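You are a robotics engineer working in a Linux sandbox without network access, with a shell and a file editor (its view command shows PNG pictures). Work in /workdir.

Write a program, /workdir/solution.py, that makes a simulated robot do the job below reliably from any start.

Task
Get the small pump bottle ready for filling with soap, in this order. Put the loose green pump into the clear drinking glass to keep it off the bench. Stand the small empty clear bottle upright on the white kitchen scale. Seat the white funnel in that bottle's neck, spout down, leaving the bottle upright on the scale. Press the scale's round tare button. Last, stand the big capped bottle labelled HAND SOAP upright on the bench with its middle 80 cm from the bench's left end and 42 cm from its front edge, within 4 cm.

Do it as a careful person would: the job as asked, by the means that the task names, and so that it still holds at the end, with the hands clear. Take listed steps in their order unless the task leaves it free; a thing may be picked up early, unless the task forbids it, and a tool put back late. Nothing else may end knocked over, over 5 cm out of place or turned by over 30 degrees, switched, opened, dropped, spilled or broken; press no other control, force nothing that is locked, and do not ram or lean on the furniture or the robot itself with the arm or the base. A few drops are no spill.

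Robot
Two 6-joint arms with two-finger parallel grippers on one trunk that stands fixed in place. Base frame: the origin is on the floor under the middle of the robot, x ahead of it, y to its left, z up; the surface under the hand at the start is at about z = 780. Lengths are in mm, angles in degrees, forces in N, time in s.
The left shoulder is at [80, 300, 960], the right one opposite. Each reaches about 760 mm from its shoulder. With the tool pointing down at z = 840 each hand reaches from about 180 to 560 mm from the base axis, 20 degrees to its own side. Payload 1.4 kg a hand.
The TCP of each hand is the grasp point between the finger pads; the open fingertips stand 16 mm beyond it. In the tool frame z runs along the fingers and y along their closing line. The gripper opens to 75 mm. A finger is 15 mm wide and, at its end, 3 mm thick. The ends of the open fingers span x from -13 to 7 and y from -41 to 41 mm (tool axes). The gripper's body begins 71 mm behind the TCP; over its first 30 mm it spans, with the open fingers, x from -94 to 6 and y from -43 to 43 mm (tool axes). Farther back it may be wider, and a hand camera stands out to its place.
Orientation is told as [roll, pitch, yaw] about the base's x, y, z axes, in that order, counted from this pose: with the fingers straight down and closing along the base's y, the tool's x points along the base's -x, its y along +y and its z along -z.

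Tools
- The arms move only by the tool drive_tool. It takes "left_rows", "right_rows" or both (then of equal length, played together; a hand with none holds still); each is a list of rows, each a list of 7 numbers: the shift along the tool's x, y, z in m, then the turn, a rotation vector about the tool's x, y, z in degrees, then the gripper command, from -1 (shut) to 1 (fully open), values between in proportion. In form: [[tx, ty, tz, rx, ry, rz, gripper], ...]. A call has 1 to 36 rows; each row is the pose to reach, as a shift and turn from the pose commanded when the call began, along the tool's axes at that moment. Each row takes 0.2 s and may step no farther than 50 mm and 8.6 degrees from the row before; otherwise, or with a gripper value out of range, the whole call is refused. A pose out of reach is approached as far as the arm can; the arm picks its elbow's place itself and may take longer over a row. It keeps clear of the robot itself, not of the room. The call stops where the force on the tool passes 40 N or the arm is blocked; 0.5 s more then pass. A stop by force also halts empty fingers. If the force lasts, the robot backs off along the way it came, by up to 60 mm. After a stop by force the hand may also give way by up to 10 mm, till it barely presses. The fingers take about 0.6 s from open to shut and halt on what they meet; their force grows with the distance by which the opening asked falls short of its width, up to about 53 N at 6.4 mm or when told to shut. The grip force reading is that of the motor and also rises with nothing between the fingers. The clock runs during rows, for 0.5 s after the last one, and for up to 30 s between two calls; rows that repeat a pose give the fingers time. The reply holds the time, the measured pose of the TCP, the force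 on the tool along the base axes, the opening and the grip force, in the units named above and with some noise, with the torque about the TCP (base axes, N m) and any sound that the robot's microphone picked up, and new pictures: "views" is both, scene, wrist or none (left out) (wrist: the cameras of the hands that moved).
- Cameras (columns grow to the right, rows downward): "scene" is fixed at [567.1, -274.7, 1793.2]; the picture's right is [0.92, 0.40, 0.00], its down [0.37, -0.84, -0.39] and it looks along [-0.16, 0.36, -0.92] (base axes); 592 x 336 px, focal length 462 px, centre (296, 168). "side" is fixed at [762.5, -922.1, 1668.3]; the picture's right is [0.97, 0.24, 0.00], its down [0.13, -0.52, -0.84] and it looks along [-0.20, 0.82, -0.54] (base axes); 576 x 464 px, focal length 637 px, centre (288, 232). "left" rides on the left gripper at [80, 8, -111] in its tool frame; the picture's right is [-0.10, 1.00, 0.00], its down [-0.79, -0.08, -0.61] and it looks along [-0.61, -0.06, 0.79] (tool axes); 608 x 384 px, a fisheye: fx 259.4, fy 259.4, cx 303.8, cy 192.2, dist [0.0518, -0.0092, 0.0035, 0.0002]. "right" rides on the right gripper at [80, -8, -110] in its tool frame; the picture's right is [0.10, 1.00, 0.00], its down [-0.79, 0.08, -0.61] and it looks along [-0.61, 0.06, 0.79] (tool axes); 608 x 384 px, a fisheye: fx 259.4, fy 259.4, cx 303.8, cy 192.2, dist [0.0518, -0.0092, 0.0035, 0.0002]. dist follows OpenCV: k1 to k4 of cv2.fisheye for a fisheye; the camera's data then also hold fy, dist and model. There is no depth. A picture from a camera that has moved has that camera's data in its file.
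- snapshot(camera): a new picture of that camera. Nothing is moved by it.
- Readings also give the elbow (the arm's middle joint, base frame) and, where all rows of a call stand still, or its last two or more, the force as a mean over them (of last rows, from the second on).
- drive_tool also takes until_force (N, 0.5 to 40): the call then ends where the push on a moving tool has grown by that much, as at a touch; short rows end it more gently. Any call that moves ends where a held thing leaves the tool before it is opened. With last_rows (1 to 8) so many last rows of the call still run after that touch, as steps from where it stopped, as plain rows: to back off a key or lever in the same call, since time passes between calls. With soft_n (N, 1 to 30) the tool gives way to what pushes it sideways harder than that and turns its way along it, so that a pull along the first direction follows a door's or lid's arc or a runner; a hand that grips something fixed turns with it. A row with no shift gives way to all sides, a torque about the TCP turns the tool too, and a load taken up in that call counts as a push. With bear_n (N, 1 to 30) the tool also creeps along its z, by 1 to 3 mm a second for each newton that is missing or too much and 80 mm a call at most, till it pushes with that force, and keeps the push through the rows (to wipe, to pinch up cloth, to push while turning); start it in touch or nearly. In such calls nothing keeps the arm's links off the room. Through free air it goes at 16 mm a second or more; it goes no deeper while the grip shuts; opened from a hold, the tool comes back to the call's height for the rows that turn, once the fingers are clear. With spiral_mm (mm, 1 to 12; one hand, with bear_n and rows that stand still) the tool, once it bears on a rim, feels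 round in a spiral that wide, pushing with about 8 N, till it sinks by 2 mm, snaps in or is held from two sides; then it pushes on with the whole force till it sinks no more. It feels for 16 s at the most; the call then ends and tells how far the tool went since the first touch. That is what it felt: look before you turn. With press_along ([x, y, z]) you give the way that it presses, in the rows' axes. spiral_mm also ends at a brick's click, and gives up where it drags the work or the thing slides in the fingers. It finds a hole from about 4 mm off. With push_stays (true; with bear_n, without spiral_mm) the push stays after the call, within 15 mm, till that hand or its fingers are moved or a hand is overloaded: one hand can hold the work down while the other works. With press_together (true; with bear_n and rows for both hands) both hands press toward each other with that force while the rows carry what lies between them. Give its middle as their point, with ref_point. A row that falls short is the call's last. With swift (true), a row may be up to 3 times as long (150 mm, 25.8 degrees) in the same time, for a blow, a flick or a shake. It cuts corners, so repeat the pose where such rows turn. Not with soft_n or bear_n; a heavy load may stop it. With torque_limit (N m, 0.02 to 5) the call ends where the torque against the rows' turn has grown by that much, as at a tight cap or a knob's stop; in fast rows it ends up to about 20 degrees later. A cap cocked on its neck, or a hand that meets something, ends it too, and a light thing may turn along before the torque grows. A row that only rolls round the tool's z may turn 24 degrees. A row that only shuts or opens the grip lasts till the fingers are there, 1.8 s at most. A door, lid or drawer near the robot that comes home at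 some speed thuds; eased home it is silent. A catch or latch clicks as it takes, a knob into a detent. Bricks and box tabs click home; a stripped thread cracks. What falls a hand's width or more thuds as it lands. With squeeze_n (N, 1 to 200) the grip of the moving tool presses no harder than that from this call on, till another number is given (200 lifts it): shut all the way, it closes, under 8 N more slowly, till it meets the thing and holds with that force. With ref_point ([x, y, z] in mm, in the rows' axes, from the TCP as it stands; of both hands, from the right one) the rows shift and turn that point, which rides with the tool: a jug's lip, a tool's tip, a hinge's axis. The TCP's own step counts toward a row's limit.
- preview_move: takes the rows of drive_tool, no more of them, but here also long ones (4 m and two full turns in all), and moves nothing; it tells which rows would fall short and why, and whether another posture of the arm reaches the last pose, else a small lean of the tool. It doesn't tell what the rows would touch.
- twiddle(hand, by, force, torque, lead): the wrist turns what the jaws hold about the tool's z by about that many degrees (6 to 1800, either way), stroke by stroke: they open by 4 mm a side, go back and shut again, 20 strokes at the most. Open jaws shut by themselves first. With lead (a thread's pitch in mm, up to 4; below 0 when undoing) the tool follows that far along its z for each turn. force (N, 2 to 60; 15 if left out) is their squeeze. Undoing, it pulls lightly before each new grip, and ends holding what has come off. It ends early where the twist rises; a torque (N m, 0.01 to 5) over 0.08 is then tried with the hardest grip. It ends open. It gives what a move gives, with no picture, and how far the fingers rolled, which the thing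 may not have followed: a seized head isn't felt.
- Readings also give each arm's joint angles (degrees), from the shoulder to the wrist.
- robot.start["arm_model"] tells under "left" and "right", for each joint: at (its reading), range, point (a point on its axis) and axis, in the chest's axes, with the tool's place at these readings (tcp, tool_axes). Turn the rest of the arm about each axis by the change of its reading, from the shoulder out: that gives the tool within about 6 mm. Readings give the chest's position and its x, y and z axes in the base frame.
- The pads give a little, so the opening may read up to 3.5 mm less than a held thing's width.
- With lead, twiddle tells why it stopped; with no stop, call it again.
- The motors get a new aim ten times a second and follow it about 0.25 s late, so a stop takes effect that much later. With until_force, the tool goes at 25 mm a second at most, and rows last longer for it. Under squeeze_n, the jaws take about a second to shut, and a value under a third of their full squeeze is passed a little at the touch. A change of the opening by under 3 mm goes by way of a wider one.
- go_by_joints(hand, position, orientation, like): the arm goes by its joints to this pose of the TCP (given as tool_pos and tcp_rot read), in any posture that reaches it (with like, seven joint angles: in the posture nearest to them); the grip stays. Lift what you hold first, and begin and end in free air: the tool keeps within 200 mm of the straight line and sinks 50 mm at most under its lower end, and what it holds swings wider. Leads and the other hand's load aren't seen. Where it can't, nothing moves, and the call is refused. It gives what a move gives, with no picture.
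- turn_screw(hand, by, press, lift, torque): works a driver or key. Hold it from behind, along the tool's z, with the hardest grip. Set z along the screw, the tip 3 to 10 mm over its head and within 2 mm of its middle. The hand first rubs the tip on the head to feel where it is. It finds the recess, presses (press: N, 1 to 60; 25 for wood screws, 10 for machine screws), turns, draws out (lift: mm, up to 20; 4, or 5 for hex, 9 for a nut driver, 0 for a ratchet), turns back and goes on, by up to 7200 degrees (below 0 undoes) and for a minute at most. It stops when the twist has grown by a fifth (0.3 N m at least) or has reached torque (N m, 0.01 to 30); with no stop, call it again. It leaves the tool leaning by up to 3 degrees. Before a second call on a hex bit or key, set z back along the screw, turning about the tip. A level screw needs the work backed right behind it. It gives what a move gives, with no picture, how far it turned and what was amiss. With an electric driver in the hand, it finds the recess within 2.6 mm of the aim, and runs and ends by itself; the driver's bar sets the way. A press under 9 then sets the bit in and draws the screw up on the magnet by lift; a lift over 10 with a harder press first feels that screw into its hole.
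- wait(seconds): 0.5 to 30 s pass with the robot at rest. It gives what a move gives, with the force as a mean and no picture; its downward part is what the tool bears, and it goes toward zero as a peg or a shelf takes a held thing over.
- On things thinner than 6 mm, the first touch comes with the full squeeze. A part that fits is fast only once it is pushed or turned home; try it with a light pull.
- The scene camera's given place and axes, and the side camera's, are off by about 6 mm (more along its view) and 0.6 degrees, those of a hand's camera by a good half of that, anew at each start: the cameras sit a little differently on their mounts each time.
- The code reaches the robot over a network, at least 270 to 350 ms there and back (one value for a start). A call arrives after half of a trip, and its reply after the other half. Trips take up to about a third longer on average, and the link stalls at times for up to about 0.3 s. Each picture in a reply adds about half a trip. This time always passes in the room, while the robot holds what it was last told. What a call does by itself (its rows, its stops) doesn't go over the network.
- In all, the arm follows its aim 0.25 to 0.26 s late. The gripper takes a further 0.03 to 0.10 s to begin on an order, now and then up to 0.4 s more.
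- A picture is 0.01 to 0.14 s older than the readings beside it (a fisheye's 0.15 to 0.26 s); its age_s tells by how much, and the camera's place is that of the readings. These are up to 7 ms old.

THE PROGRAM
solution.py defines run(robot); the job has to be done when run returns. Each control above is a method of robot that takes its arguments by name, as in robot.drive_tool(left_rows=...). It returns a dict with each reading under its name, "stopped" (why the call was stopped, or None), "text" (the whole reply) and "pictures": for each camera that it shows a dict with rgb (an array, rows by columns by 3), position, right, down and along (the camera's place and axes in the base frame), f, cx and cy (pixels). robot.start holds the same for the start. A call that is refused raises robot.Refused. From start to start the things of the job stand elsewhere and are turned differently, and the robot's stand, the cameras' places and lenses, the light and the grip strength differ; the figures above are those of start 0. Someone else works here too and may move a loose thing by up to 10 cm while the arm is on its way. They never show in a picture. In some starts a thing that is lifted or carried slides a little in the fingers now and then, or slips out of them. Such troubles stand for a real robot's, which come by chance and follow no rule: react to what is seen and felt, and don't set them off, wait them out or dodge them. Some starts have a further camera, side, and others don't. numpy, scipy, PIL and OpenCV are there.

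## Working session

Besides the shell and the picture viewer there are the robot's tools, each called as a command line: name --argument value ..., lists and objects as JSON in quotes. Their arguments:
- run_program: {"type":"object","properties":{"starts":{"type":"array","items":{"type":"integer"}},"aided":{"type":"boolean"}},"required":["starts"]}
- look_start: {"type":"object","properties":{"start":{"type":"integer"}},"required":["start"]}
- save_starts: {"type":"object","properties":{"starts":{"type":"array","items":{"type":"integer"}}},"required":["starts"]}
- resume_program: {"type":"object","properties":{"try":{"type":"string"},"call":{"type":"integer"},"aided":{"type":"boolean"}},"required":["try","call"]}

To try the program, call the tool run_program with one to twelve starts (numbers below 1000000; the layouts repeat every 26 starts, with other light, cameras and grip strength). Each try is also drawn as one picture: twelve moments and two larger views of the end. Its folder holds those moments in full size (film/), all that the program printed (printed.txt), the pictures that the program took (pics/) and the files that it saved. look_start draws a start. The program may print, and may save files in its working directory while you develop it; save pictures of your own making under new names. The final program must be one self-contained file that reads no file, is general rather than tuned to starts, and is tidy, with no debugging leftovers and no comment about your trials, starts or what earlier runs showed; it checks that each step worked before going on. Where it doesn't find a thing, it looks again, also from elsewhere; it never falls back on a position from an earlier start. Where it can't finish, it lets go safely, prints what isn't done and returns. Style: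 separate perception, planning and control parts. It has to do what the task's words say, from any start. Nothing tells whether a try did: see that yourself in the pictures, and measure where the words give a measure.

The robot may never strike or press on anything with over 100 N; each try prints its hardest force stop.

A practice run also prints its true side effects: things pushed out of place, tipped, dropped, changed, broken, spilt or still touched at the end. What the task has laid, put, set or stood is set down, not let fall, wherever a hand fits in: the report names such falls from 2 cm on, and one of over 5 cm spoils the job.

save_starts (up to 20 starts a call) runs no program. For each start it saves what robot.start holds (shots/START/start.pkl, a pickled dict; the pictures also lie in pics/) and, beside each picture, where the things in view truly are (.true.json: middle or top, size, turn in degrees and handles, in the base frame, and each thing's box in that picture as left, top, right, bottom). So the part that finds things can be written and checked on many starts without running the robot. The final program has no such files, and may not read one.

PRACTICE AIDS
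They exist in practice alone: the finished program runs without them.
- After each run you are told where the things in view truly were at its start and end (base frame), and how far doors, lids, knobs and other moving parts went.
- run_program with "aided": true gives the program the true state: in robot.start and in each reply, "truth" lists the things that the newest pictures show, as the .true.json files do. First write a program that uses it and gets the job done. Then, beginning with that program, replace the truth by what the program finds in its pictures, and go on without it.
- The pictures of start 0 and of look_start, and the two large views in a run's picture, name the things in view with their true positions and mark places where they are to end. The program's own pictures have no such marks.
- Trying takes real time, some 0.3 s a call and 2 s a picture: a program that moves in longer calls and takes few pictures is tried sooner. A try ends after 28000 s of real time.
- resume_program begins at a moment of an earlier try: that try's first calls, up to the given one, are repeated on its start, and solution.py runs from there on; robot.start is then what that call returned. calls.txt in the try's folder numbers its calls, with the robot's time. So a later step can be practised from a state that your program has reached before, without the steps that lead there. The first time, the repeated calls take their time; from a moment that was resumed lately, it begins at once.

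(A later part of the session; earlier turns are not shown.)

```bash
cd /workdir; cat src/f_planning.py
```

```text
# ======================================================================================
# Planning
# ======================================================================================

STAND = Shape([Block((-100, -448, 800), (158, 448, 852)), Block((-70, -45, 852), (30, 45, 1600))])
HOVER = 75.0
SAFE_HEIGHT = BENCH_HEIGHT + SOAP_TOP + 15
OPENINGS = {"pump": 50.0, "bottle": FULL_OPENING, "funnel": FULL_OPENING, "soap": FULL_OPENING}
BASES = {"pump": "glass", "bottle": "scale", "funnel": "bottle"}
SOAP_FROM_LEFT, SOAP_FROM_FRONT = 800.0, 420.0
FUNNEL_DEPTH = 35.0
TOW_OPENING, TOW_STROKE = 40.0, 120.0
FINGER_CORNER = np.array([6.0, 0.0, FINGER_TIP])


@dataclass(frozen=True)
class Stage:
    """A height over its rest at which a thing is halted and looked at, and the sideways miss allowed there."""
    height: float
    allowed: float
    in_neck: bool = False


DESCENTS = {
    "pump": [Stage(GLASS_TOP - GLASS_FLOOR + 20, 8), Stage(45, 14), Stage(1, 16)],
    "bottle": [Stage(22, 10), Stage(-3, 14)],
    "funnel": [Stage(FUNNEL_DEPTH + 20, 6), Stage(FUNNEL_DEPTH + 8, 1.2), Stage(FUNNEL_DEPTH - 10, 6, in_neck=True),
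               Stage(1, 7)],
    "soap": [Stage(25, 14), Stage(-4, 18)],
    "aside": [Stage(20, 16), Stage(-3, 20)],
}


@dataclass(frozen=True)
class Hold:
    """Where along its axis a thing is gripped, how far beyond the grasp point, and the opening that it leaves."""
    height: float
    depth: float
    widths: tuple
    cost: float = 0.0


STANDING_HOLDS = {
    "bottle": [Hold(72, 0, (33, 52)), Hold(86, 6, (33, 52), 2.5)],
    "funnel": [Hold(70, 2, (58, 67)), Hold(70, 10, (58, 67), 4)],
    "soap": [Hold(169, 5, (27, 35)), Hold(169, 10, (27, 35), 4)],
}
LYING_HOLDS = {
    "pump": [Hold(0, 0, (23, 32))],
    "bottle": [Hold(72, 0, (33, 52)), Hold(25, 6, (33, 52), 3), Hold(120, 6, (19, 29), 3)],
    "funnel": [Hold(69, 2, (58, 67)), Hold(65, 9, (58, 67), 3), Hold(24, 6, (7, 16), 4)],
    "soap": [Hold(105, 0, (61, 69)), Hold(65, 6, (61, 69), 3)],
}


@dataclass
class Option:
    """A tool pose for one hand, with the pose of the thing that it holds, and how it holds it."""
    cost: float
    hand: str
    tool: np.ndarray
    thing: np.ndarray = None
    hold: Hold = None


def cheapest(options, extra_cost, leeway=0.0):
    """The option that costs least, to within the leeway, once its dearly reckoned extra cost is added."""
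    best = Option(np.inf, None, None)
    for option in sorted(options, key=lambda option: option.cost):
        if option.cost + leeway >= best.cost:
            break
        option.cost += extra_cost(option)
        best = min(best, option, key=lambda option: option.cost)
    return best if best.hand else None


def holding(rest, grip):
    """The tool pose that has a held thing at a rest, spun about its axis to have the fingers close along y."""
    return rest @ turn((90 - bearing(grip[1, :3])) * Z) @ inverse(grip)


class Planner:
    """Chooses hands, poses and routes that are within reach and clear of everything."""

    JOINT_MARGIN = 3.0

    def __init__(self, world):
        self.world = world

    # ---- reach and room

    def straight_on(self, hand, point):
        return bearing(point - self.world.chains[hand].base)

    def posture(self, hand, tool):
        """The joint angles for a tool pose. Where a joint would end, the turn gives way, and the place
        of the grasp point, or of a held thing's foot, is kept."""
        world, chain, held = self.world, self.world.chains[hand], self.world.held(hand)
        wanted = world.angles_for(hand, tool)
        point = place(world.grip(held), SHAPES[held].foot()) if held else 0 * Z
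        low, high = Chain.LOW + self.JOINT_MARGIN, Chain.HIGH - self.JOINT_MARGIN
        angles = np.clip(wanted, low, high)
        for _ in range(4 * (angles != wanted).any()):
            levers = chain.levers(angles, point) * ((low < angles) & (angles < high))
            miss = place(tool - world.tool(hand, angles), point)
            angles = np.clip(angles + levers.T @ np.linalg.solve(levers @ levers.T + 2 * np.eye(3), miss), low, high)
        return angles

    def line(self, hand, last, first=None):
        first = self.world.tool(hand) if first is None else first
        return [self.posture(hand, pose) for pose in straight(first, last)]

    def dipped(self, hand, depth):
        """The joint angles that lower a held thing's foot a little with the least turning of the joints."""
        world, held = self.world, self.world.held(hand)
        angles, foot = world.angles[hand], place(world.grip(held), SHAPES[held].foot())
        levers = world.chains[hand].levers(angles + world.joint_errors(hand, angles), foot)
        return angles - depth * np.linalg.pinv(levers) @ Z

    def gaps(self, hand, angles, opening=None, ignore=()):
        """The gaps from the arm, and from what it holds, to each obstacle."""
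        world, held = self.world, self.world.held(hand)
        bodies = {"arm": np.vstack(world.pieces(hand, angles, opening))}
        if held:
            bodies["load"] = place(world.tool(hand, angles) @ world.grip(held), SHAPES[held].surface())
        other_arm = None if self.is_parked(OTHER[hand]) else cKDTree(np.vstack(world.pieces(OTHER[hand])))
        gaps = {}
        for body, points in bodies.items():
            points = points[length(points - world.chains[hand].base) > 170]
            gaps[body, "stand"] = STAND.distance(points).min()
            gaps[body, "bench"] = points[:, 2].min() - BENCH_HEIGHT
            gaps[body, "clutter"] = world.clutter.gap(points)
            if other_arm is not None:
                gaps[body, "other arm"] = other_arm.query(points)[0].min() - 50
            for name, thing in world.things.items():
                if thing.shape.solids and name != held and name not in ignore:
                    local = place(inverse(world.pose(name)), points)
                    distances = length(local)
                    gaps[body, name] = thing.shape.distance(local[distances < distances.min() + 160]).min()
        return gaps

    def strain(self, hand, tools, opening=None, target=None, ignore=()):
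        """The cost of taking tool poses: grows near joint ends and obstacles, infinite if impossible."""
        postures, slack = [], np.inf
        for tool in tools:
            postures.append(self.world.angles_for(hand, tool))
            slack = min(slack, self.world.chains[hand].slack(postures[-1]))
            if slack < self.JOINT_MARGIN:
                return np.inf
        costs = {}
        for angles in postures:
            for (body, obstacle), gap in self.gaps(hand, angles, opening, ignore).items():
                if body == "load":
                    continue
                if obstacle == "clutter":
                    cost = 8.0 * (gap < 0)
                elif obstacle in (target, "bench"):
                    cost = np.inf if gap < 0 else 0
                else:
                    cost = np.inf if gap < 2 else 8 * max(0, 1 - gap / 35) ** 2
                costs[obstacle] = max(cost, costs.get(obstacle, 0))
        return sum(costs.values()) + 4 * max(0, 1 - slack / 20) ** 2

    def route(self, hand, start, goal):
        """Joint angles that lead from start to goal, as low as is clear; a held thing goes in straight lines."""
        world = self.world
        first, last = world.tool(hand, start), world.tool(hand, goal)
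        ends = [(pose[:3, 3], self.gaps(hand, angles)) for pose, angles in ((first, start), (last, goal))]
        low, high = sorted((first[2, 3], last[2, 3]))
        routes = []
        for level in [low] + [high + extra for extra in (0, 30, 60, 100, 150, 200, 260)]:
            up, over = (raised(pose, max(0, level - pose[2, 3])) for pose in (first, last))
            path = self.line(hand, up, first)
            if world.held(hand):
                path += self.line(hand, over, up)
            else:
                path += list(spaced(path[-1], self.posture(hand, over), 4))
            path += self.line(hand, last, over)
            lack = 0.0
            for angles in path:
                position = world.tool(hand, angles)[:3, 3]
                for key, gap in self.gaps(hand, angles).items():
                    wanted = 18 if key in (("load", "bench"), ("load", "scale")) else 30
                    wanted = min([wanted] + [gaps[key] - 2 + 0.2 * length(position - end) for end, gaps in ends])
                    lack = max(lack, min(wanted - gap, 5) if key[1] == "clutter" else wanted - gap)
            routes.append((lack, level, path))
            if lack == 0:
                break
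        return min(routes, key=lambda route: route[:2])[2]

    @staticmethod
    def parked(hand):
        return np.array([85.0 if hand == "left" else -85.0, -35.0, 105.0, 70.0, 0.0, 0.0])

    def is_parked(self, hand):
        return abs(self.world.angles[hand] - self.parked(hand)).max() < 5

    # ---- looking

    def view(self, point, distance, swing=0.0, hands=HANDS, best_tilt=20):
        """A pose from which a hand's camera sees a point past the fingers, swung round it if it can be."""
        options = []
        for hand, extra, tilt, scale in itertools.product(hands, range(-90, 91, 15), range(0, 71, 10),
                                                          (0.8, 1, 1.25, 1.6, 2)):
            sight = CAMERA_PLACE + scale * distance * unit(np.array([-0.27, 0, 1]))
            tool = shift(point) @ pointing(self.straight_on(hand, point) + swing + extra, tilt) @ shift(-sight)
            low = max(0, SAFE_HEIGHT - tool[2, 3])
            options.append(Option((abs(extra) + abs(tilt - best_tilt) + low) / 25 + 3 * abs(np.log(scale)), hand, tool))
        return cheapest(options, lambda option: self.strain(option.hand, [option.tool, raised(option.tool, -25)]))

    # ---- grasping

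    def grasps(self, name, pose):
        """The tool poses that would hold a thing across its axis and keep the fingers off the ground."""
        standing = name in STANDING_HOLDS and lean(pose) < 20
        fingers = np.vstack(hand_pieces("right", OPENINGS[name])[:2])
        if standing:
            ways = list(itertools.product(range(10, 106, 5), range(-90, 91, 15), [1]))
        else:
            ways = [(tilt, extra, side) for tilt in (0, 10, 20, 30, 40, 45, 50, 55, 60, 65) for side in (1, -1)
                    for extra in range(-180, 180, 15 if tilt > 25 else 30 if tilt else 360) if tilt < 45 or abs(extra) < 80]
        options = []
        for hold, hand in itertools.product((STANDING_HOLDS if standing else LYING_HOLDS)[name], HANDS):
            point = place(pose, hold.height * Z)
            ground = self.world.grounded(point)[2]
            for tilt, extra, side in ways:
                ahead = pointing(self.straight_on(hand, point) + extra, tilt)[:3, 2]
                tool = aimed(point, ahead, side * np.cross(pose[:3, 2], ahead)) @ shift(3 * X)
                back = max(hold.depth, (ground + 4 - place(tool, fingers)[:, 2].min()) / max(-ahead[2], 0.1))
                cost = abs(extra) / 60 + abs(tilt - 35) / 20 if standing else tilt / 40 + 6 * abs(tool[2, 1])
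                if back < 11:
                    options.append(Option(cost + hold.cost, hand, backed(tool, back), pose, hold))
        return options

    def best_grasp(self, name, pose, onward, known, leeway=0.0):
        """The best grasp of a thing at a pose for which onward finds a way to set it down."""
        def cost(option):
            grip = inverse(option.tool) @ pose
            key = (option.hand, option.hold, round(np.degrees(np.arctan2(-grip[0, 2], -grip[2, 2])) / 5))
            if not known.get(key, True):
                return np.inf
            strain = self.strain(option.hand, [option.tool, backed(option.tool, HOVER), raised(option.tool, 20)],
                                 OPENINGS[name], name)
            if strain < np.inf and key not in known:
                known[key] = onward(name, option.hand, grip)
            return strain + known[key].cost if known.get(key) else np.inf

        with self.world.trial():
            self.world.put(name, pose, [0] * 6)
            return cheapest(self.grasps(name, pose), cost, leeway)

    def grasp(self, name):
        """The best grasp from which the thing can be set down where it belongs."""
        return self.best_grasp(name, self.world.pose(name), self.release, {})

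    def relay(self, name):
        """A grasp, and a place to lay the thing down from which it can be taken to where it belongs."""
        releases, second_grasps = {}, {}

        def then(rest):
            if rest.tobytes() not in second_grasps and len(second_grasps) < 60:
                second_grasps[rest.tobytes()] = self.best_grasp(name, rest, self.release, releases, 1.5)
            return second_grasps[rest.tobytes()].cost if second_grasps.get(rest.tobytes()) else np.inf

        def lay_down(name, hand, grip):
            return self.aside(name, hand, grip, then, 4.0)

        grasp = self.best_grasp(name, self.world.pose(name), lay_down, {}, 6.0)
        return grasp and (grasp, lay_down(name, grasp.hand, inverse(grasp.tool) @ grasp.thing))

    def adjusted(self, name, grasp):
        """A grasp's tool pose, shifted and turned along with the thing as it is now known."""
        pose = self.world.pose(name)
        point = place(inverse(grasp.thing), grasp.tool[:3, 3]) * Z
        twist = np.degrees(np.cross(grasp.thing[:3, 2], pose[:3, 2])) * Z
        return shift(place(pose, point)) @ turn(twist) @ shift(-place(grasp.thing, point)) @ grasp.tool

    def pinch(self, name):
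        """The best pose to pinch the top of a lying funnel's rim, which a hand can do from farther off."""
        pose, options = self.world.pose(name), []
        if name != "funnel" or not 20 < lean(pose) < 110:
            return None
        up = unit(Z - pose[2, 2] * pose[:3, 2])
        point = place(pose, FUNNEL_TOP * Z) + FUNNEL_RIM * up
        fingers = np.vstack(hand_pieces("right", TOW_OPENING)[:2])
        for hand, tilt, extra, side in itertools.product(HANDS, range(40, 86, 5), range(-90, 91, 10), (1, -1)):
            ahead = pointing(self.straight_on(hand, point) + extra, tilt)[:3, 2]
            tool = aimed(point, ahead, side * up) @ shift((6, 0, -3))
            head_on = -ahead @ pose[:3, 2]
            if head_on > 0.5 and SHAPES[name].solids[0].wall_distance(place(inverse(pose) @ tool, fingers)).min() > 5:
                options.append(Option(10 * (1 - head_on) + abs(extra) / 60, hand, tool, pose))

        def extra_cost(option):
            end = self.towed(option.hand, option.tool)
            tools = [option.tool, backed(option.tool, HOVER), end, backed(end, HOVER / 2)]
            return self.strain(option.hand, tools, TOW_OPENING, None, [name])

        return cheapest(options, extra_cost)

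    def towed(self, hand, tool):
        """Where a stroke from a pose toward the hand's shoulder ends."""
        return shift(place(turn(self.straight_on(hand, tool[:3, 3]) * Z), -TOW_STROKE * X)) @ tool

    # ---- setting down

    def goal(self, name):
        """The place where a thing's foot belongs."""
        world = self.world
        if name == "soap":
            front = world.pose("front")
            left_end = place(inverse(front), world.position("end"))[1]
            return place(front, (SOAP_FROM_FRONT, left_end - SOAP_FROM_LEFT, 0))
        return world.position(BASES[name], {"pump": GLASS_FLOOR * Z, "bottle": PAN,
                                            "funnel": (BOTTLE_TOP - FUNNEL_DEPTH) * Z}[name])

    def in_glass(self, heading, slant):
        """The pose of the pump with its tube's tip in the glass and its head leaning toward a heading."""
        return (shift(self.goal("pump")) @ turn(heading * Z) @ shift(-0.87 * slant * X) @ turn(slant * Y)
                @ shift(-PUMP_TIP * Z))

    def seats(self, name):
        """The poses that a thing may have when it rests in the thing that it belongs in."""
        if name == "pump" and "glass" in self.world.things:
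            return [self.in_glass(heading, 37) @ turn(spin * Z) for heading in range(0, 360, 20) for spin in range(0, 360, 60)]
        return [shift(self.goal(name))] if name == "funnel" and "bottle" in self.world.things else []

    def release(self, name, hand, grip):
        """The best tool pose that has a thing, held so, where it belongs."""
        goal, button = self.goal(name), self.world.position("scale", BUTTON)
        straight_on = self.straight_on(hand, goal)
        options = []
        for extra in range(-135, 136, 15):
            if name == "pump":
                rests = [(3 - abs(slant) / 10, self.in_glass(straight_on + extra, slant)) for slant in range(-30, 31, 10)]
                rests = [(cost + max(0, 2 - length(rest[:2, 3] - button[:2]) / 70), rest) for cost, rest in rests]
            else:
                rests = [(way / 8, shift(goal) @ turn(straight_on * Z) @ shift(-way * X) @ turn(extra * Z))
                         for way in {"bottle": (0, 15, 30), "funnel": (0,), "soap": (0, 8, 16)}[name]]
            options += [Option(cost + abs(extra) / 60, hand, holding(rest, grip), rest) for cost, rest in rests]
        return cheapest(options, lambda option: self.strain(
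            hand, [option.tool, raised(option.tool, DESCENTS[name][0].height), backed(option.tool, HOVER)],
            OPENINGS[name], "glass" if name == "pump" else None, [name]))

    def aside(self, name, hand, grip, then=lambda rest: 0, leeway=0.5):
        """The best tool pose that has a thing, held so, resting on a free part of the bench."""
        world, shape = self.world, SHAPES[name]
        spots = lattice(spaced(200, 700, 50), spaced(-500, 500, 50), [BENCH_HEIGHT])
        tilts = {"pump": {87: 0}, "funnel": {67: 0}}.get(name, {0: 0, 90: 2}) | {45: 15, 20: 20}
        attitudes = [(abs(tilt), shape.resting(turn(tilt * Y))) for tilt in {*tilts, *np.negative(list(tilts))}]
        here, options = world.middle(name), []
        for spot in spots[world.depth(spots) > 90]:
            room = min(thing.shape.distance(place(inverse(world.pose(other)), spot + 15 * Z))
                       for other, thing in world.things.items() if thing.shape.solids and other != name)
            if room < 85 or world.clutter.gap(spot + disc(60, 5)) < 0:
                continue
            cost = length(spot - here) / 300 + abs(length(spot - world.chains[hand].base) - 430) / 60
            for extra, (tilt, attitude) in itertools.product(range(-120, 121, 30), attitudes):
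                rest = shift(spot) @ turn((self.straight_on(hand, spot) + extra) * Z) @ attitude
                options.append(Option(cost + tilts[tilt], hand, holding(rest, grip), rest))

        def extra_cost(option):
            strain = self.strain(hand, [option.tool, raised(option.tool, 25), backed(option.tool, HOVER)],
                                 OPENINGS[name], None, [name])
            return strain + then(option.thing) if strain < 3 else np.inf

        return cheapest(options, extra_cost, leeway)

    def room_below(self, hand):
        """How far a hand can sink before it, or what it holds, meets something."""
        tool = self.world.tool(hand)
        return next((depth for depth in range(0, 400, 4)
                     if min(self.gaps(hand, self.posture(hand, raised(tool, -depth))).values()) < 0), 0)

    # ---- pressing

    def press(self):
        """The best pose that has the corner of the shut fingers on the tare button."""
        button = self.world.position("scale", BUTTON)
        options = [Option(abs(extra) / 60 + abs(tilt - 30) / 20, hand,
                          shift(button) @ pointing(self.straight_on(hand, button) + extra, tilt) @ shift(-FINGER_CORNER))
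                   for hand in HANDS for extra in range(-135, 136, 15) for tilt in range(15, 51, 5)]
        return cheapest(options, lambda option: self.strain(
            option.hand, [option.tool, raised(option.tool, 50)], 0.0, "scale"))


class Descent:
    """The way of a held thing down to a rest; a rest that is for good moves along with the goal."""

    def __init__(self, planner, name, rest, for_good):
        self.planner, self.world, self.name = planner, planner.world, name
        self.first_rest, self.first_goal = rest, planner.goal(name) if for_good else None
        self.bases = [BASES[name]] if for_good and name in BASES else []
        self.stages = DESCENTS[name if for_good else "aside"]
        self.top = self.stages[0].height

    def rest(self):
        return shift(0 if self.first_goal is None else self.planner.goal(self.name) - self.first_goal) @ self.first_rest

    def tool(self, height):
        return raised(holding(self.rest(), self.world.grip(self.name)), height)

    def miss(self):
        """Where the thing's foot is, counted from where it is to rest."""
        return place(self.world.pose(self.name) - self.rest(), SHAPES[self.name].foot())

    def slant(self):
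        return lean(inverse(self.rest()) @ self.world.pose(self.name))
```

```bash
cd /workdir/dev; cat t41.py; cat hook.py; cat tr trs ed.py build.py; ls /workdir/runs | tail -30
```

```text
from show import *
np.set_printoptions(suppress=True,precision=1,linewidth=220)
for d in sorted(sum((glob.glob('/workdir/runs/'+a+'*') for a in sys.argv[1:]),[])):
    log,looks,moves=loadrun(d.split('/')[-1])
    cl=[i for i,l in enumerate(log) if 'click' in l[2]['text']]
    if not cl: print(d,'no click');continue
    i0=cl[0];h='right' if 'right_rows' in log[i0][1] else 'left'
    print(d[-11:],h,cl,[[x for x in log[i][2]['text'].split('\n') if 'click' in x] for i in cl])
    for i in range(i0-4,i0+3):
        n,k,r=log[i]
        if n=='drive_tool': print('    ',i,r[h+'_tool_pos'],r[h+'_tcp_rot'],r[h+'_wrist_force'])
# ---- dev hook
import pickle as _pk, traceback as _tb, time as _time, zlib as _z
_RESUME=("025_start41",85)
class _Rec:
    def __init__(s,robot):
        s.old=_pk.load(open('/workdir/runs/%s/log.pkl'%_RESUME[0],'rb'))[0][:_RESUME[1]+1] if robot.start['time_s']>1 else [('start',{},robot.start)]
        s.r=robot;s.Refused=robot.Refused;s.start=s.old[0][2];s.log=s.old[:1];s.out=[];s.truth={};s.looks=[];s.moves=[];s.take(robot.start)
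    def take(s,r):
        for t in r.get('truth') or []:
            o=s.truth.get(t['name']);s.truth[t['name']]=t
            if o and t['name'] in ('kitchen scale','tumbler','clear bottle','small funnel','soap refill bottle','green pump') and length(np.subtract(t['centre'],o['centre']))>2.5: s.say('      true',t['name'],o['centre'],'->',t['centre'])
    def say(s,*a): s.out.append('%3d '%(len(s.log)-1)+' '.join(str(x) for x in a))
    def __getattr__(s,n):
        def f(**k):
            assert len(s.log)>=len(s.old) or s.old[len(s.log)][0]==n
            r=getattr(s.r,n)(**k) if len(s.log)>=len(s.old) else s.old[len(s.log)][2];s.log.append((n,k,r));s.take(r)
            extra=[l for l in r['text'].split('\n') if not l.startswith(('left_','right_','chest','time_s','truth')) and 'joints allow' not in l and 'stop' not in l[:5] and n!='snapshot']
            if extra or r['stopped']: s.say('TEXT',r['stopped'],extra)
            return r
        return f
def _trace(rec):
    np.set_printoptions(suppress=True,precision=1,linewidth=220)
    def wrap(cls,name,before=None,after=None):
        if not hasattr(cls,name): return
        old=getattr(cls,name);old=getattr(old,'old',old)
        def new(self,*a,**k):
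            b=before(self,*a,**k) if before else None
            r=old(self,*a,**k)
            if after: after(self,b,r,*a,**k)
            return r
        new.old=old;setattr(cls,name,new)
    rec.depth=0
    def tb(self,*a): rec.depth+=1
    def ta(self,b,r,pic,name,*a):
        rec.depth-=1
        if r[0]>.25: rec.say('    try',name,'%.2f'%r[0],place(r[1],SHAPES[name].middle()).round(),round(lean(r[1])),round(bearing(r[1][:3,2])))
    wrap(Tracker,'try_out',tb,ta)
    def ob(self,pic,*a,**k): return self.world.tool(pic.camera)[:3,3] if pic.camera in HANDS else 0
    def oa(self,b,r,pic,*a,**k):
        if rec.depth: return
        w=self.world;h=w.held(pic.camera) if pic.camera in HANDS else None
        rec.say('  look',pic.camera,ob(self,pic)-b,' '.join(f'{n[:3]}{v:.2f}' for n,v in r.items()),*(('grip',as_six(w.grip(h))) if h else ()))
        rec.looks.append((len(rec.log)-1,pic.camera,w.camera(pic),{n:w.pose(n) for n in w.things},r,np.packbits(pic.open),{h:w.tool(h) for h in HANDS}))
    wrap(Tracker,'observe',ob,oa)
    def fa(self,b,r,*legs):
        path=legs[-1].path
        w=self.world;h=self.hand;t=w.tool(h)
        rec.say('  move',h,'t',self.reply['time_s'],t[:3,3],'err',t[:3,3]-w.tool(h,path[-1])[:3,3],'F',w.force[h],'w',w.opening[h])
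        rec.moves.append((h,b,path[-1],self.chain.solve(self.commanded),w.angles[h],self.load,w.held(h)))
    wrap(Arm,'follow',lambda self,*a,**k:self.world.angles[self.hand],fa)
    wrap(Arm,'grip',None,lambda self,b,r,*a,**k:rec.say('  grip',a,'w',self.world.opening[self.hand],self.reply[self.hand+'_grasp_force']))
    wrap(Finder,'best',None,lambda self,b,r,name,*a:rec.say('  find',name,self.picture.camera,*[f'{s:.2f}{p[:2,3].round()}' for s,p in r[:4]]))
    for n in ('grasp','press'): wrap(Planner,n,None,lambda self,b,r,*a,n=n,**k:rec.say('plan',n,*a[:1],r and (r.hand,float(round(r.cost,1)),'tilt',round(180-lean(r.tool)))))
    for C in (Scout,Handler):
      for n,f in list(vars(C).items()):
        if callable(f) and n not in('picture','expect','__init__','convincing','has_slipped','check_hold','guesses','take_overview','sources','watch','is_heavy'):
            wrap(C,n,lambda self,*a,n=n,**k:rec.say(n.upper(),*[x for x in a if isinstance(x,str)]))
    wrap(Trouble,'__init__',lambda self,*a:rec.say('TROUBLE',*a))
_run=run
def run(robot):
    rec=_Rec(robot);_trace(rec);t=_time.process_time()
    try: _run(rec)
    except Exception: rec.say(_tb.format_exc());print(_tb.format_exc()[-400:])
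    finally:
        open('trace.txt','w').write('\n'.join(rec.out)+'\n')
        open('log.pkl','wb').write(_pk.dumps((rec.log,rec.looks,rec.moves)))
        print(len(rec.log),'calls; cpu %.0f;'%(_time.process_time()-t),[l.split()[0] for l in rec.out if 'TROUBLE' in l][:9])
#!/bin/bash
# tr run first last
awk -v a=$2 -v b=$3 '$1>=a && $1<=b' /workdir/runs/*$1/trace.txt | sed -e 's/  */ /g' -e 's/\.0\([],]\)/\1/g' -e 's/np.float64//' | cut -c1-${4:-170}
#!/bin/bash
./tr $1 $2 $3 ${4:-160} | awk '/SEEK_IN_HAND/{s=1;next} s&&/ look /{next} {s=0} !/ try |REACH|LOWER|VIEW|RECOVER/'
def sub(f,*pairs):
    f='/workdir/src/'+f if not f.startswith('/') else f
    s=open(f).read()
    for a,b in zip(pairs[::2],pairs[1::2]):
        assert s.count(a)==1,(s.count(a),a)
        s=s.replace(a,b)
    open(f,'w').write(s)
def between(f,a,b,new):
    f='/workdir/src/'+f if not f.startswith('/') else f
    s=open(f).read();assert s.count(a)==1,(s.count(a),a);i=s.index(a);j=s.index(b,i+1) if b else len(s)
    open(f,'w').write(s[:i]+new+s[j:])
import glob,sys
def source(extra=()):
    return '\n\n'.join(open(f).read() for f in sorted(glob.glob('/workdir/src/*.py'))+list(extra))
if __name__=='__main__':
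    open('/workdir/dev/sol.py','w').write(source())
    if len(sys.argv)>1:
        open('/workdir/solution.py','w').write(source([] if sys.argv[1]=='final' else ['/workdir/dev/'+f for f in sys.argv[1:]]))
021_start36
021_start37
022_start23
023_start23
024_start23
025_start23
025_start25
025_start38
025_start39
025_start40
025_start41
025_start42
025_start43
025_start44
025_start45
025_start46
025_start47
026_start41
027_start33
027_start42
027_start47
027_start48
027_start49
027_start50
027_start51
027_start52
027_start53
027_start54
027_start55
027_start56
```

```bash
cd /workdir; cat src/d_perception.py
```

```text
# ======================================================================================
# Perception
# ======================================================================================


def soft(response, half=0.04):
    """A response squeezed into 0 to 1."""
    response = np.maximum(response, 0)
    return response / (response + half)


class Picture:
    """One picture with its lens, and how strongly it shows each kind of edge."""

    def __init__(self, camera, data):
        self.camera = camera
        self.rgb = np.asarray(data["rgb"], np.float32)
        self.stated = shift(data["position"])
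        self.stated[:3, :3] = Rotation.from_matrix(np.c_[data["right"], data["down"], data["along"]]).as_matrix()
        self.focal, self.centre = data["f"], np.array([data["cx"], data["cy"]]) - 0.5
        self.bend = np.r_[data["dist"][::-1], 1] if data.get("model") == "fisheye" else None
        red, green, blue = cv2.split(self.rgb)
        self.grey = (red + green + blue) / 3
        self.warmth = (red - (green + blue) / 2) / (self.grey + 12)
        self.greenness = (green - np.maximum(red, blue)) / (self.grey + 25)
        local = cv2.GaussianBlur(self.grey, (0, 0), 3)
        level = cv2.blur(cv2.dilate(local, np.ones((9, 9))), (5, 5))[..., None] * 0.9 + 12
        first, second = ((0, 1), (1, 0)), ((0, 2), (1, 1), (2, 0))
        self.grey_slope = self.derivatives(self.grey, 0.8, first) / level
        self.grey_curve = self.derivatives(self.grey - local, 1.0, second) / level
        self.warm_slope = self.derivatives(self.warmth, 1.1, first)
        self.green_slope = self.derivatives(self.greenness, 0.9, first)
        rows, columns = np.indices(self.grey.shape)
        self.open = np.zeros(self.grey.shape, np.uint8)
        self.open[3:-3, 3:-3] = 1
        if self.bend is not None:
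            self.open[np.hypot(columns - self.centre[0], rows - self.centre[1]) > 0.485 * columns.shape[1]] = 0

    @staticmethod
    def derivatives(image, blur, orders):
        return np.dstack([ndimage.gaussian_filter(image, blur, order) for order in orders])

    def project(self, points):
        """The pixels of points given in the camera's frame."""
        if self.bend is None:
            return self.centre + self.focal * points[..., :2] / np.maximum(points[..., 2:], 1)
        across = length(points[..., :2]) + 1e-9
        angle = np.minimum(np.arctan2(across, points[..., 2]), 1.8)
        return self.centre + points[..., :2] * (self.focal * angle * np.polyval(self.bend, angle**2) / across)[..., None]

    @staticmethod
    def sample(image, pixels, how=cv2.INTER_CUBIC):
        count = pixels.size // 2
        grid = np.zeros((count // 256 + 1, 256, 2), np.float32)
        grid.reshape(-1, 2)[:count] = pixels.reshape(-1, 2)
        values = cv2.remap(image, grid, None, how).reshape((-1,) + image.shape[2:])
        return values[:count].reshape(pixels.shape[:-1] + image.shape[2:])

    def shows(self, pixels):
        return self.sample(self.open, pixels, cv2.INTER_NEAREST) > 0

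    def cover(self, points, margin):
        """Rules out what lies behind a convex piece, given in the camera's frame."""
        points = points[points[:, 2] > 0]
        if len(points) > 2:
            hull = cv2.convexHull(self.project(points).round().astype(np.int32))
            cv2.fillConvexPoly(self.open, hull, 0)
            if margin:
                cv2.polylines(self.open, [hull], True, 0, 2 * margin)

    def response(self, cue, pixels, normals):
        """How much the picture looks like that cue at the pixels, going out along the normals."""
        def slope(image):
            return (self.sample(image, pixels) * normals).sum(axis=-1)

        if cue in (DARK_LINE, LIGHT_LINE):
            across, down = normals[..., 0], normals[..., 1]
            weights = np.stack([across**2, 2 * across * down, down**2], axis=-1)
            return (self.sample(self.grey_curve, pixels) * weights).sum(axis=-1) * (2 if cue == DARK_LINE else -2)
        if cue == RIM:
            return np.maximum(self.response(LIGHT_LINE, pixels, normals), 0) + 0.7 * self.response(ANY_EDGE, pixels, normals)
        if cue == GREEN_EDGE:
            return 0.35 * np.maximum(slope(self.grey_slope), 0) - slope(self.green_slope)
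        if cue == ANY_EDGE:
            return np.hypot(slope(self.grey_slope), 1.5 * slope(self.warm_slope))
        if cue == GREY_EDGE:
            return 0.6 * np.minimum(abs(slope(self.grey_slope)), 0.5) + 2.5 * slope(self.warm_slope)
        return slope(self.grey_slope) * (1 if cue == LIGHTER else -1)

    def responses(self, cues, pixels, normals):
        """Like response, with one cue for each row of pixels."""
        result = np.zeros(pixels.shape[:-1], np.float32)
        for cue in np.unique(cues):
            result[cues == cue] = self.response(cue, pixels[cues == cue], normals[cues == cue])
        return result

    def trace(self, outline, pose):
        """The pixels and outward normals of an outline at a pose in the camera's frame."""
        pixels, along, outward = (self.project(place(pose, outline.points + 0.3 * way))
                                  for way in (0, outline.along, outline.outward))
        normals = unit((along - pixels)[:, ::-1] * (1, -1))
        return pixels, normals * np.sign(((outward - pixels) * normals).sum(axis=1))[:, None]


class Belief:
    """A joint normal estimate of named groups of small corrections."""

    def __init__(self):
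        self.mean, self.covariance, self.slots = np.zeros(0), np.zeros((0, 0)), {}

    def __getitem__(self, name):
        return self.mean[self.slots[name]]

    def fade(self, name, keep, added):
        """Keeps that share of a group and adds doubt: a covariance, or standard deviations."""
        added = np.diag(np.square(added)) if np.ndim(added) == 1 else added
        if name not in self.slots:
            self.slots[name] = slice(len(self.mean), len(self.mean) + len(added))
            self.mean, self.covariance = np.pad(self.mean, (0, len(added))), np.pad(self.covariance, (0, len(added)))
        slot = self.slots[name]
        scale = np.ones(len(self.mean))
        scale[slot] = keep
        self.mean = self.mean * scale
        self.covariance = self.covariance * np.outer(scale, scale)
        self.covariance[slot, slot] += added

    def root(self):
        values, vectors = np.linalg.eigh(self.covariance)
        return vectors * np.sqrt(np.maximum(values, 0))

    def sensitivity(self, pose_of, names):
        """How a pose moves with each correction: one 3 x 4 matrix each, to apply to world points."""
        result = np.zeros((len(self.mean), 3, 4))
        back = inverse(pose_of())
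        for name in names:
            for index in range(self.slots[name].start, self.slots[name].stop):
                self.mean[index] += 1e-3
                result[index] = (pose_of() @ back - np.eye(4))[:3] * 1e3
                self.mean[index] -= 1e-3
        return result


@dataclass
class Thing:
    """A thing with its first guessed pose, in the world or in the tool's frame of a hand."""
    shape: Shape
    anchor: np.ndarray
    hand: str = None


class Clutter:
    """How high unknown things on the bench may reach, on a grid."""

    STEP, CORNER, CELLS = 15.0, np.array([-300.0, -1050.0]), (100, 140)

    def __init__(self):
        self.heights = np.zeros(self.CELLS)

    def spots(self):
        return lattice(*(self.CORNER[axis] + self.STEP * np.arange(self.CELLS[axis]) for axis in (0, 1)), [BENCH_HEIGHT])

    def mark(self, middle, radius, top):
        near = length(self.spots()[:, :2] - middle[:2]) < radius
        self.heights = np.maximum(self.heights, top * near.reshape(self.CELLS))

    def gap(self, points):
        cells = np.clip(np.rint((points[:, :2] - self.CORNER) / self.STEP).astype(int), 0, np.subtract(self.CELLS, 1))
        return (points[:, 2] - self.heights[tuple(cells.T)]).min()


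class World:
    """Where the things, the hands and the cameras truly are.

    The arms' readings and the cameras' stated places are off by millimetres and degrees, so
    their errors are estimated along with the things' poses.
    """

    PLAY = np.array([0.17, 0.15, 0.15, 0.17, 0.17, 0.17])

    def __init__(self, start):
        self.chains = {hand: Chain(start, hand) for hand in HANDS}
        self.belief, self.things, self.angles, self.opening, self.force = Belief(), {}, {}, {}, {}
        self.clutter = Clutter()
        for camera in ("scene", "side"):
            self.belief.fade(camera, 0, [5, 5, 10, 0.5, 0.5, 0.5])
        for hand in HANDS:
            self.belief.fade(hand, 0, [2, 2, 4.5, 0.35, 0.35, 0.35])
            self.belief.fade((hand, "base"), 0, [14, 6, 5, 0.5, 0.8, 0])
            self.belief.fade((hand, "tool"), 0, [2, 2, 2])
            self.belief.fade((hand, "zero"), 0, [1.5, 2, 2, 2.5, 2.5, 2.5])
            self.belief.fade((hand, "flex"), 0, [0, 0.3, 0.5, 0.5, 0, 0])
            self.belief.fade((hand, "play"), 0, self.PLAY)
        self.read(start)

    def read(self, reply):
        """Takes in the readings of a reply."""
        for hand in HANDS:
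            pose = shift(reply[hand + "_tool_pos"])
            pose[:3, :3] = Rotation.from_euler("xyz", reply[hand + "_tcp_rot"], degrees=True).as_matrix()
            angles = self.chains[hand].solve(pose @ pointing(0, 0))
            moved = abs(angles - self.angles.get(hand, angles))
            keep = np.exp(-length(moved) / 80 - 0.3 * np.clip(moved - 0.15, 0, 1))
            self.belief.fade((hand, "play"), keep, self.PLAY * np.sqrt(1 - keep**2))
            self.angles[hand], self.opening[hand] = angles, reply[hand + "_width"]
            self.force[hand] = np.array(reply[hand + "_wrist_force"])

    def joint_errors(self, hand, angles):
        return self.belief[hand, "zero"] + self.belief[hand, "play"] + self.belief[hand, "flex"] * Chain.burdens(angles)

    def base_error(self, hand):
        base = self.chains[hand].base
        return shift(base) @ nudge(self.belief[hand, "base"]) @ shift(-base)

    def links(self, hand, angles=None):
        """The true poses of an arm's links when its joints read so, or as they read now."""
        angles = self.angles[hand] if angles is None else angles
        links = self.base_error(hand) @ np.array(self.chains[hand].links(angles + self.joint_errors(hand, angles)))
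        links[TOOL_LINK] = links[TOOL_LINK] @ shift(self.belief[hand, "tool"])
        return links

    def tool(self, hand, angles=None):
        return self.links(hand, angles)[TOOL_LINK]

    def angles_for(self, hand, pose):
        """What the joints read when the tool truly has that pose."""
        angles = self.chains[hand].solve(inverse(self.base_error(hand)) @ pose @ shift(-self.belief[hand, "tool"]))
        return angles - self.joint_errors(hand, angles - self.joint_errors(hand, angles))

    def camera(self, picture):
        pose = picture.stated @ nudge(self.belief[picture.camera])
        if picture.camera in HANDS:
            hand = picture.camera
            return self.tool(hand) @ inverse(self.chains[hand].tool(self.angles[hand])) @ pose
        return pose

    def pose(self, name):
        thing = self.things[name]
        pose = thing.anchor @ nudge(self.belief[name])
        return self.tool(thing.hand) @ pose if thing.hand else pose

    def position(self, name, point=(0, 0, 0)):
        return place(self.pose(name), point)

    def grip(self, name):
        """A held thing's pose in the tool's frame."""
        return self.things[name].anchor @ nudge(self.belief[name])

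    def held(self, hand):
        return next((name for name, thing in self.things.items() if thing.hand == hand), None)

    def put(self, name, pose, doubt, hand=None, shape=None):
        """Starts a thing afresh at a pose, free or in a hand."""
        self.things[name] = Thing(shape or SHAPES[name], inverse(self.tool(hand)) @ pose if hand else pose, hand)
        self.doubt(name, doubt, keep=0)

    def doubt(self, name, deviations, keep=1):
        """Adds doubt about a thing's shift and turn in the world's axes, or about the grasp point in the tool's."""
        thing = self.things[name]
        effect = np.kron(np.eye(2), thing.anchor[:3, :3].T)
        if thing.hand:
            effect[:3, 3:] = thing.anchor[:3, :3].T @ np.radians(np.cross(np.eye(3), thing.anchor[:3, 3])).T
        self.belief.fade(name, keep, effect @ np.diag(np.square(deviations)) @ effect.T)

    def rest(self, name, pose, spread):
        """Starts a thing afresh where it stands or lies, its place known to about that spread."""
        if name == "pump" or lean(pose) > 20:
            self.put(name, pose, [spread, spread, 2, 4, 4, 8])
            self.belief.fade(name, 1, [0, 0, 0, 0, 0, 15])
        elif pose[2, 3] > BENCH_HEIGHT + 50:
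            self.put(name, pose, [spread, spread, 2, 3, 3, 1])
        else:
            upright = shift(pose[:3, 3]) @ turn(bearing(pose[:3, 0]) * Z)
            self.put(name, upright, [spread, spread, 0.3, 0.1, 0.1, 30 if name == "bottle" else 2])

    def middle(self, name):
        return self.position(name, SHAPES[name].middle())

    def grounded(self, points):
        """The points of the bench, or of the scale, that lie under the given ones."""
        points = np.array(points, float)
        points[..., 2] = BENCH_HEIGHT
        if "scale" in self.things:
            points[..., 2] += SCALE_TOP * (SHAPES["scale"].distance(place(inverse(self.pose("scale")), points)) < 3)
        return points

    def depth(self, points):
        """How far points lie behind the bench's front edge."""
        return place(inverse(self.pose("front")), points)[..., 0]

    @contextlib.contextmanager
    def trial(self):
        """Takes back, afterwards, all that was learnt within."""
        saved = copy.deepcopy(self.belief), dict(self.things)
        try:
            yield
        finally:
            self.belief, self.things = saved

    @staticmethod
    def arm_groups(hand):
        return [(hand, part) for part in ("base", "zero", "flex", "play", "tool")] if hand in HANDS else []

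    def pieces(self, hand, angles=None, opening=None):
        """The convex pieces of an arm with its hand and camera, as point sets in the world."""
        links = self.links(hand, angles)
        fingers = hand_pieces(hand, self.opening[hand] if opening is None else opening)
        return [place(links[link], points)
                for link, points in CAMERA_PIECES + LINK_PIECES + [(TOOL_LINK, piece) for piece in fingers]]

    def mask_robot(self, picture):
        back = inverse(self.camera(picture))
        for hand in HANDS:
            own = hand == picture.camera
            for piece in self.pieces(hand)[len(CAMERA_PIECES) if own else 0:]:
                picture.cover(place(back, piece), 3)


class Sighting:
    """One thing's outline as it should show in a picture, and the edges found across it."""

    STEP = 0.5

    def __init__(self, pixels, normals, cues, gains, noise, picture, now):
        self.pixels, self.normals, self.gains, self.noise, self.now = pixels, normals, gains, noise, now.copy()
        self.reach = float(np.clip(np.ceil(3.5 * length(gains).max()), 6, 50))
        self.offsets = np.arange(-self.reach, self.reach + 0.1, self.STEP)
        across = pixels[:, None] + normals[:, None] * self.offsets[:, None]
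        self.profiles = picture.responses(cues, across, normals[:, None]) * picture.shows(across)
        self.rows = np.arange(len(pixels))
        self.share = min(1.0, 16 / len(pixels))
        self.match(now)

    def columns(self, offsets):
        return np.clip(np.rint((offsets + self.reach) / self.STEP).astype(int), 1, len(self.offsets) - 2)

    def expected(self, state):
        return self.gains @ (state - self.now)

    def match(self, state):
        """Finds, for each point, the edge next to where the state puts it."""
        near = np.exp(-(self.offsets - self.expected(state)[:, None]) ** 2 / 8)
        column = self.columns(self.offsets[np.argmax(soft(self.profiles, 0.1) * near, axis=1)])
        for _ in range(3):
            before, peak, after = (self.profiles[self.rows, column + step] for step in (-1, 0, 1))
            top = np.clip((after - before) / np.maximum(4 * peak - 2 * before - 2 * after, 1e-6), -1, 1)
            self.found = self.offsets[column] + self.STEP * top
            column = self.columns(self.found)
        self.strength = soft(np.maximum(peak, 0) ** 2, 0.03**2)

    def agreement(self, state):
        """For each point, from 0 to 1, how well a clear edge lies where the state puts it."""
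        return self.strength / (1 + ((self.found - self.expected(state)) / (2.5 * self.noise)) ** 2) ** 2

    def merit(self, blur):
        """The profiles' worth for a search that is still that many pixels coarse."""
        wide = ndimage.maximum_filter1d(soft(self.profiles, 0.06), 2 * int(blur / self.STEP / 2) + 1, axis=1)
        return ndimage.gaussian_filter1d(wide, blur / self.STEP / 2, axis=1)


class Tracker:
    """Corrects the world so that the things' outlines fall on the edges in a picture.

    A state is a correction of the belief, in units of the belief's own doubt.
    """

    SEEN = 0.4

    def __init__(self, world):
        self.world = world
        self.random = np.random.default_rng(0)
        self.mounted, self.shown = set(), {}

    def prepare(self, camera, data):
        """A picture with the robot masked; a hand's camera is first aligned on its own fingers."""
        world, picture = self.world, Picture(camera, data)
        if camera in HANDS and camera not in self.mounted and world.opening[camera] > FULL_OPENING - 0.5:
            world.put("fingers", world.tool(camera), [0.2] * 6, camera, gripper_shape(camera))
            if self.observe(picture, ["fingers"]).get("fingers", 0) > 0.7:
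                self.mounted.add(camera)
            del world.things["fingers"]
        world.mask_robot(picture)
        return picture

    def observe(self, picture, names=None, near=False):
        """Takes a picture in; tells, from 0 to 1, how well each thing in view was seen."""
        belief = self.world.belief
        mean, root = belief.mean.copy(), belief.root()
        state, spread = np.zeros(len(mean)), np.eye(len(mean))
        support = {}
        for stage in ("fine", "fine") if near else ("all", "all", "each", "fine"):
            belief.mean = mean + root @ state
            sightings = self.sightings(picture, names or list(self.world.things), root, state)
            if not sightings:
                belief.mean = mean
                return {}
            if stage == "all":
                state = self.search(list(sightings.values()), state, spread)
                spread = 0.3 * spread
                continue
            if stage == "each":
                support = self.search_each(sightings, state)
            seen = [sighting for name, sighting in sightings.items() if near or support.get(name, 0) > self.SEEN]
            state, spread = self.fit(seen, state)
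        belief.mean, belief.covariance = mean + root @ state, root @ spread @ root.T
        return {name: float(sighting.agreement(state).mean()) for name, sighting in sightings.items()}

    def on_edges(self, pictures, name):
        """The share, and the number, of the points of a thing's outline that lie on edges in the pictures."""
        root = 0 * self.world.belief.covariance
        state = np.zeros(len(root))
        agreements = [sighting.agreement(state) for picture in pictures
                      for sighting in self.sightings(picture, [name], root, state).values()]
        return sum(map(np.mean, agreements)) / len(pictures), sum(map(np.sum, agreements))

    def unexplained(self, picture, name):
        """A copy of a picture without the edges that belong to known things other than this one."""
        picture = copy.copy(picture)
        back, edges = inverse(self.world.camera(picture)), np.zeros_like(picture.open)
        for other, thing in self.world.things.items():
            if other != name:
                pose = back @ self.world.pose(other)
                outline = thing.shape.outline(inverse(pose)[:3, 3])
                strokes = outline.points[:, None] + outline.along[:, None] * np.array([[-1], [1]]) * (3 if thing.shape.solids else 8)
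                cv2.polylines(edges, picture.project(place(pose, strokes)).round().astype(np.int32), False, 1, 5)
        picture.open = picture.open * (1 - edges)
        return picture

    def try_out(self, picture, name, pose, spread):
        """How well a picture bears out that a thing rests near a pose, and the pose that fits best."""
        with self.world.trial():
            self.world.rest(name, pose, spread)
            support = self.observe(picture, [name]).get(name, 0)
            return support * min(1, self.shown[name] / 0.4), self.world.pose(name)

    def sightings(self, picture, names, root, state):
        world = self.world
        camera = world.camera(picture)
        back, eye = inverse(camera), camera[:3, 3]
        camera_motion = world.belief.sensitivity(lambda: world.camera(picture),
                                                 [picture.camera] + world.arm_groups(picture.camera))
        poses = {name: world.pose(name) for name in world.things}
        result = {}
        for name in names:
            thing, pose = world.things[name], poses[name]
            outline = thing.shape.outline(place(inverse(pose), eye))
            pixels, normals = picture.trace(outline, back @ pose)
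            keep = np.unique(np.c_[pixels // 3, outline.cues], axis=0, return_index=True)[1]
            whole, keep = len(keep), keep[picture.shows(pixels[keep])]
            for other, other_pose in poses.items():
                into = inverse(other_pose)
                keep = keep[~world.things[other].shape.hides(place(into @ pose, outline.points[keep]), place(into, eye))]
            self.shown[name] = len(keep) / max(whole, 1)
            if len(keep) < 10:
                continue
            points, pixels, normals = place(pose, outline.points[keep]), pixels[keep], normals[keep]
            slopes = np.stack([((picture.project(place(back, points + 0.1 * axis)) - pixels) * normals).sum(axis=1) * 10
                               for axis in (X, Y, Z)], axis=1)
            motion = world.belief.sensitivity(lambda: world.pose(name), [name] + world.arm_groups(thing.hand))
            levers = slopes[:, :, None] * np.c_[points, np.ones(len(points))][:, None]
            gains = levers.reshape(-1, 12) @ (motion - camera_motion).reshape(-1, 12).T @ root
            noise = np.hypot(0.45, 0.45 * length(slopes))
            result[name] = Sighting(pixels, normals, outline.cues[keep], gains, noise, picture, state)
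        return result

    def search(self, sightings, centre, spread):
        """The state near centre that lays most of the outlines on edges, by narrowing random trials."""
        root = np.linalg.cholesky(spread + 1e-9 * np.eye(len(spread)))
        gains = np.vstack([sighting.gains for sighting in sightings]) @ root
        _, sizes, ways = np.linalg.svd(gains, full_matrices=False)
        ways = ways[:8] @ root.T
        extent = length(sizes) / np.sqrt(len(gains))
        middle, scatter = np.zeros(len(ways)), 2 * np.eye(len(ways))
        for blur in np.geomspace(np.clip(extent, 1.5, 12), 1.2, 8 if extent > 3 else 3):
            trials = self.random.multivariate_normal(middle, scatter, 1500 if extent > 3 else 300)
            scores = -0.3 * (trials**2).sum(axis=1)
            for sighting in sightings:
                offsets = sighting.expected(centre) + trials @ (sighting.gains @ ways.T).T
                scores += sighting.merit(blur)[sighting.rows, sighting.columns(offsets)].sum(axis=1)
            best = trials[np.argsort(-scores)[:len(trials) // 15]]
            middle, scatter = best.mean(axis=0), 1.4 * np.cov(best.T)
        return centre + middle @ ways

    def search_each(self, sightings, state):
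        """Seeks each thing within the doubt that the others leave; tells how well it is seen."""
        support = {name: sighting.agreement(state).mean() for name, sighting in sightings.items()}
        for name in sorted(sightings, key=support.get, reverse=True):
            sighting = sightings[name]
            others = [sightings[other] for other in sightings if other != name and support[other] > self.SEEN]
            fits = []
            for guess in (state, self.search([sighting], *self.fit(others, state))):
                sighting.match(guess)
                fitted = self.fit(others + [sighting], guess)[0]
                sighting.match(fitted)
                fits.append((sighting.agreement(fitted).mean(), fitted))
            support[name], fitted = max(fits, key=lambda fit: fit[0])
            sighting.match(fitted)
            if support[name] > self.SEEN:
                state[:] = fitted
        return support

    @staticmethod
    def fit(sightings, state):
        """The robust least-squares state for the matched edges, and its covariance."""
        for _ in range(6):
            normal, pull = np.eye(len(state)), np.zeros(len(state))
            for sighting in sightings:
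                weighted = sighting.gains.T * (sighting.share * sighting.agreement(state) / sighting.noise**2)
                normal += weighted @ sighting.gains
                pull += weighted @ (sighting.found + sighting.gains @ sighting.now)
            state = np.linalg.solve(normal, pull)
        return state, np.linalg.inv(normal)
```

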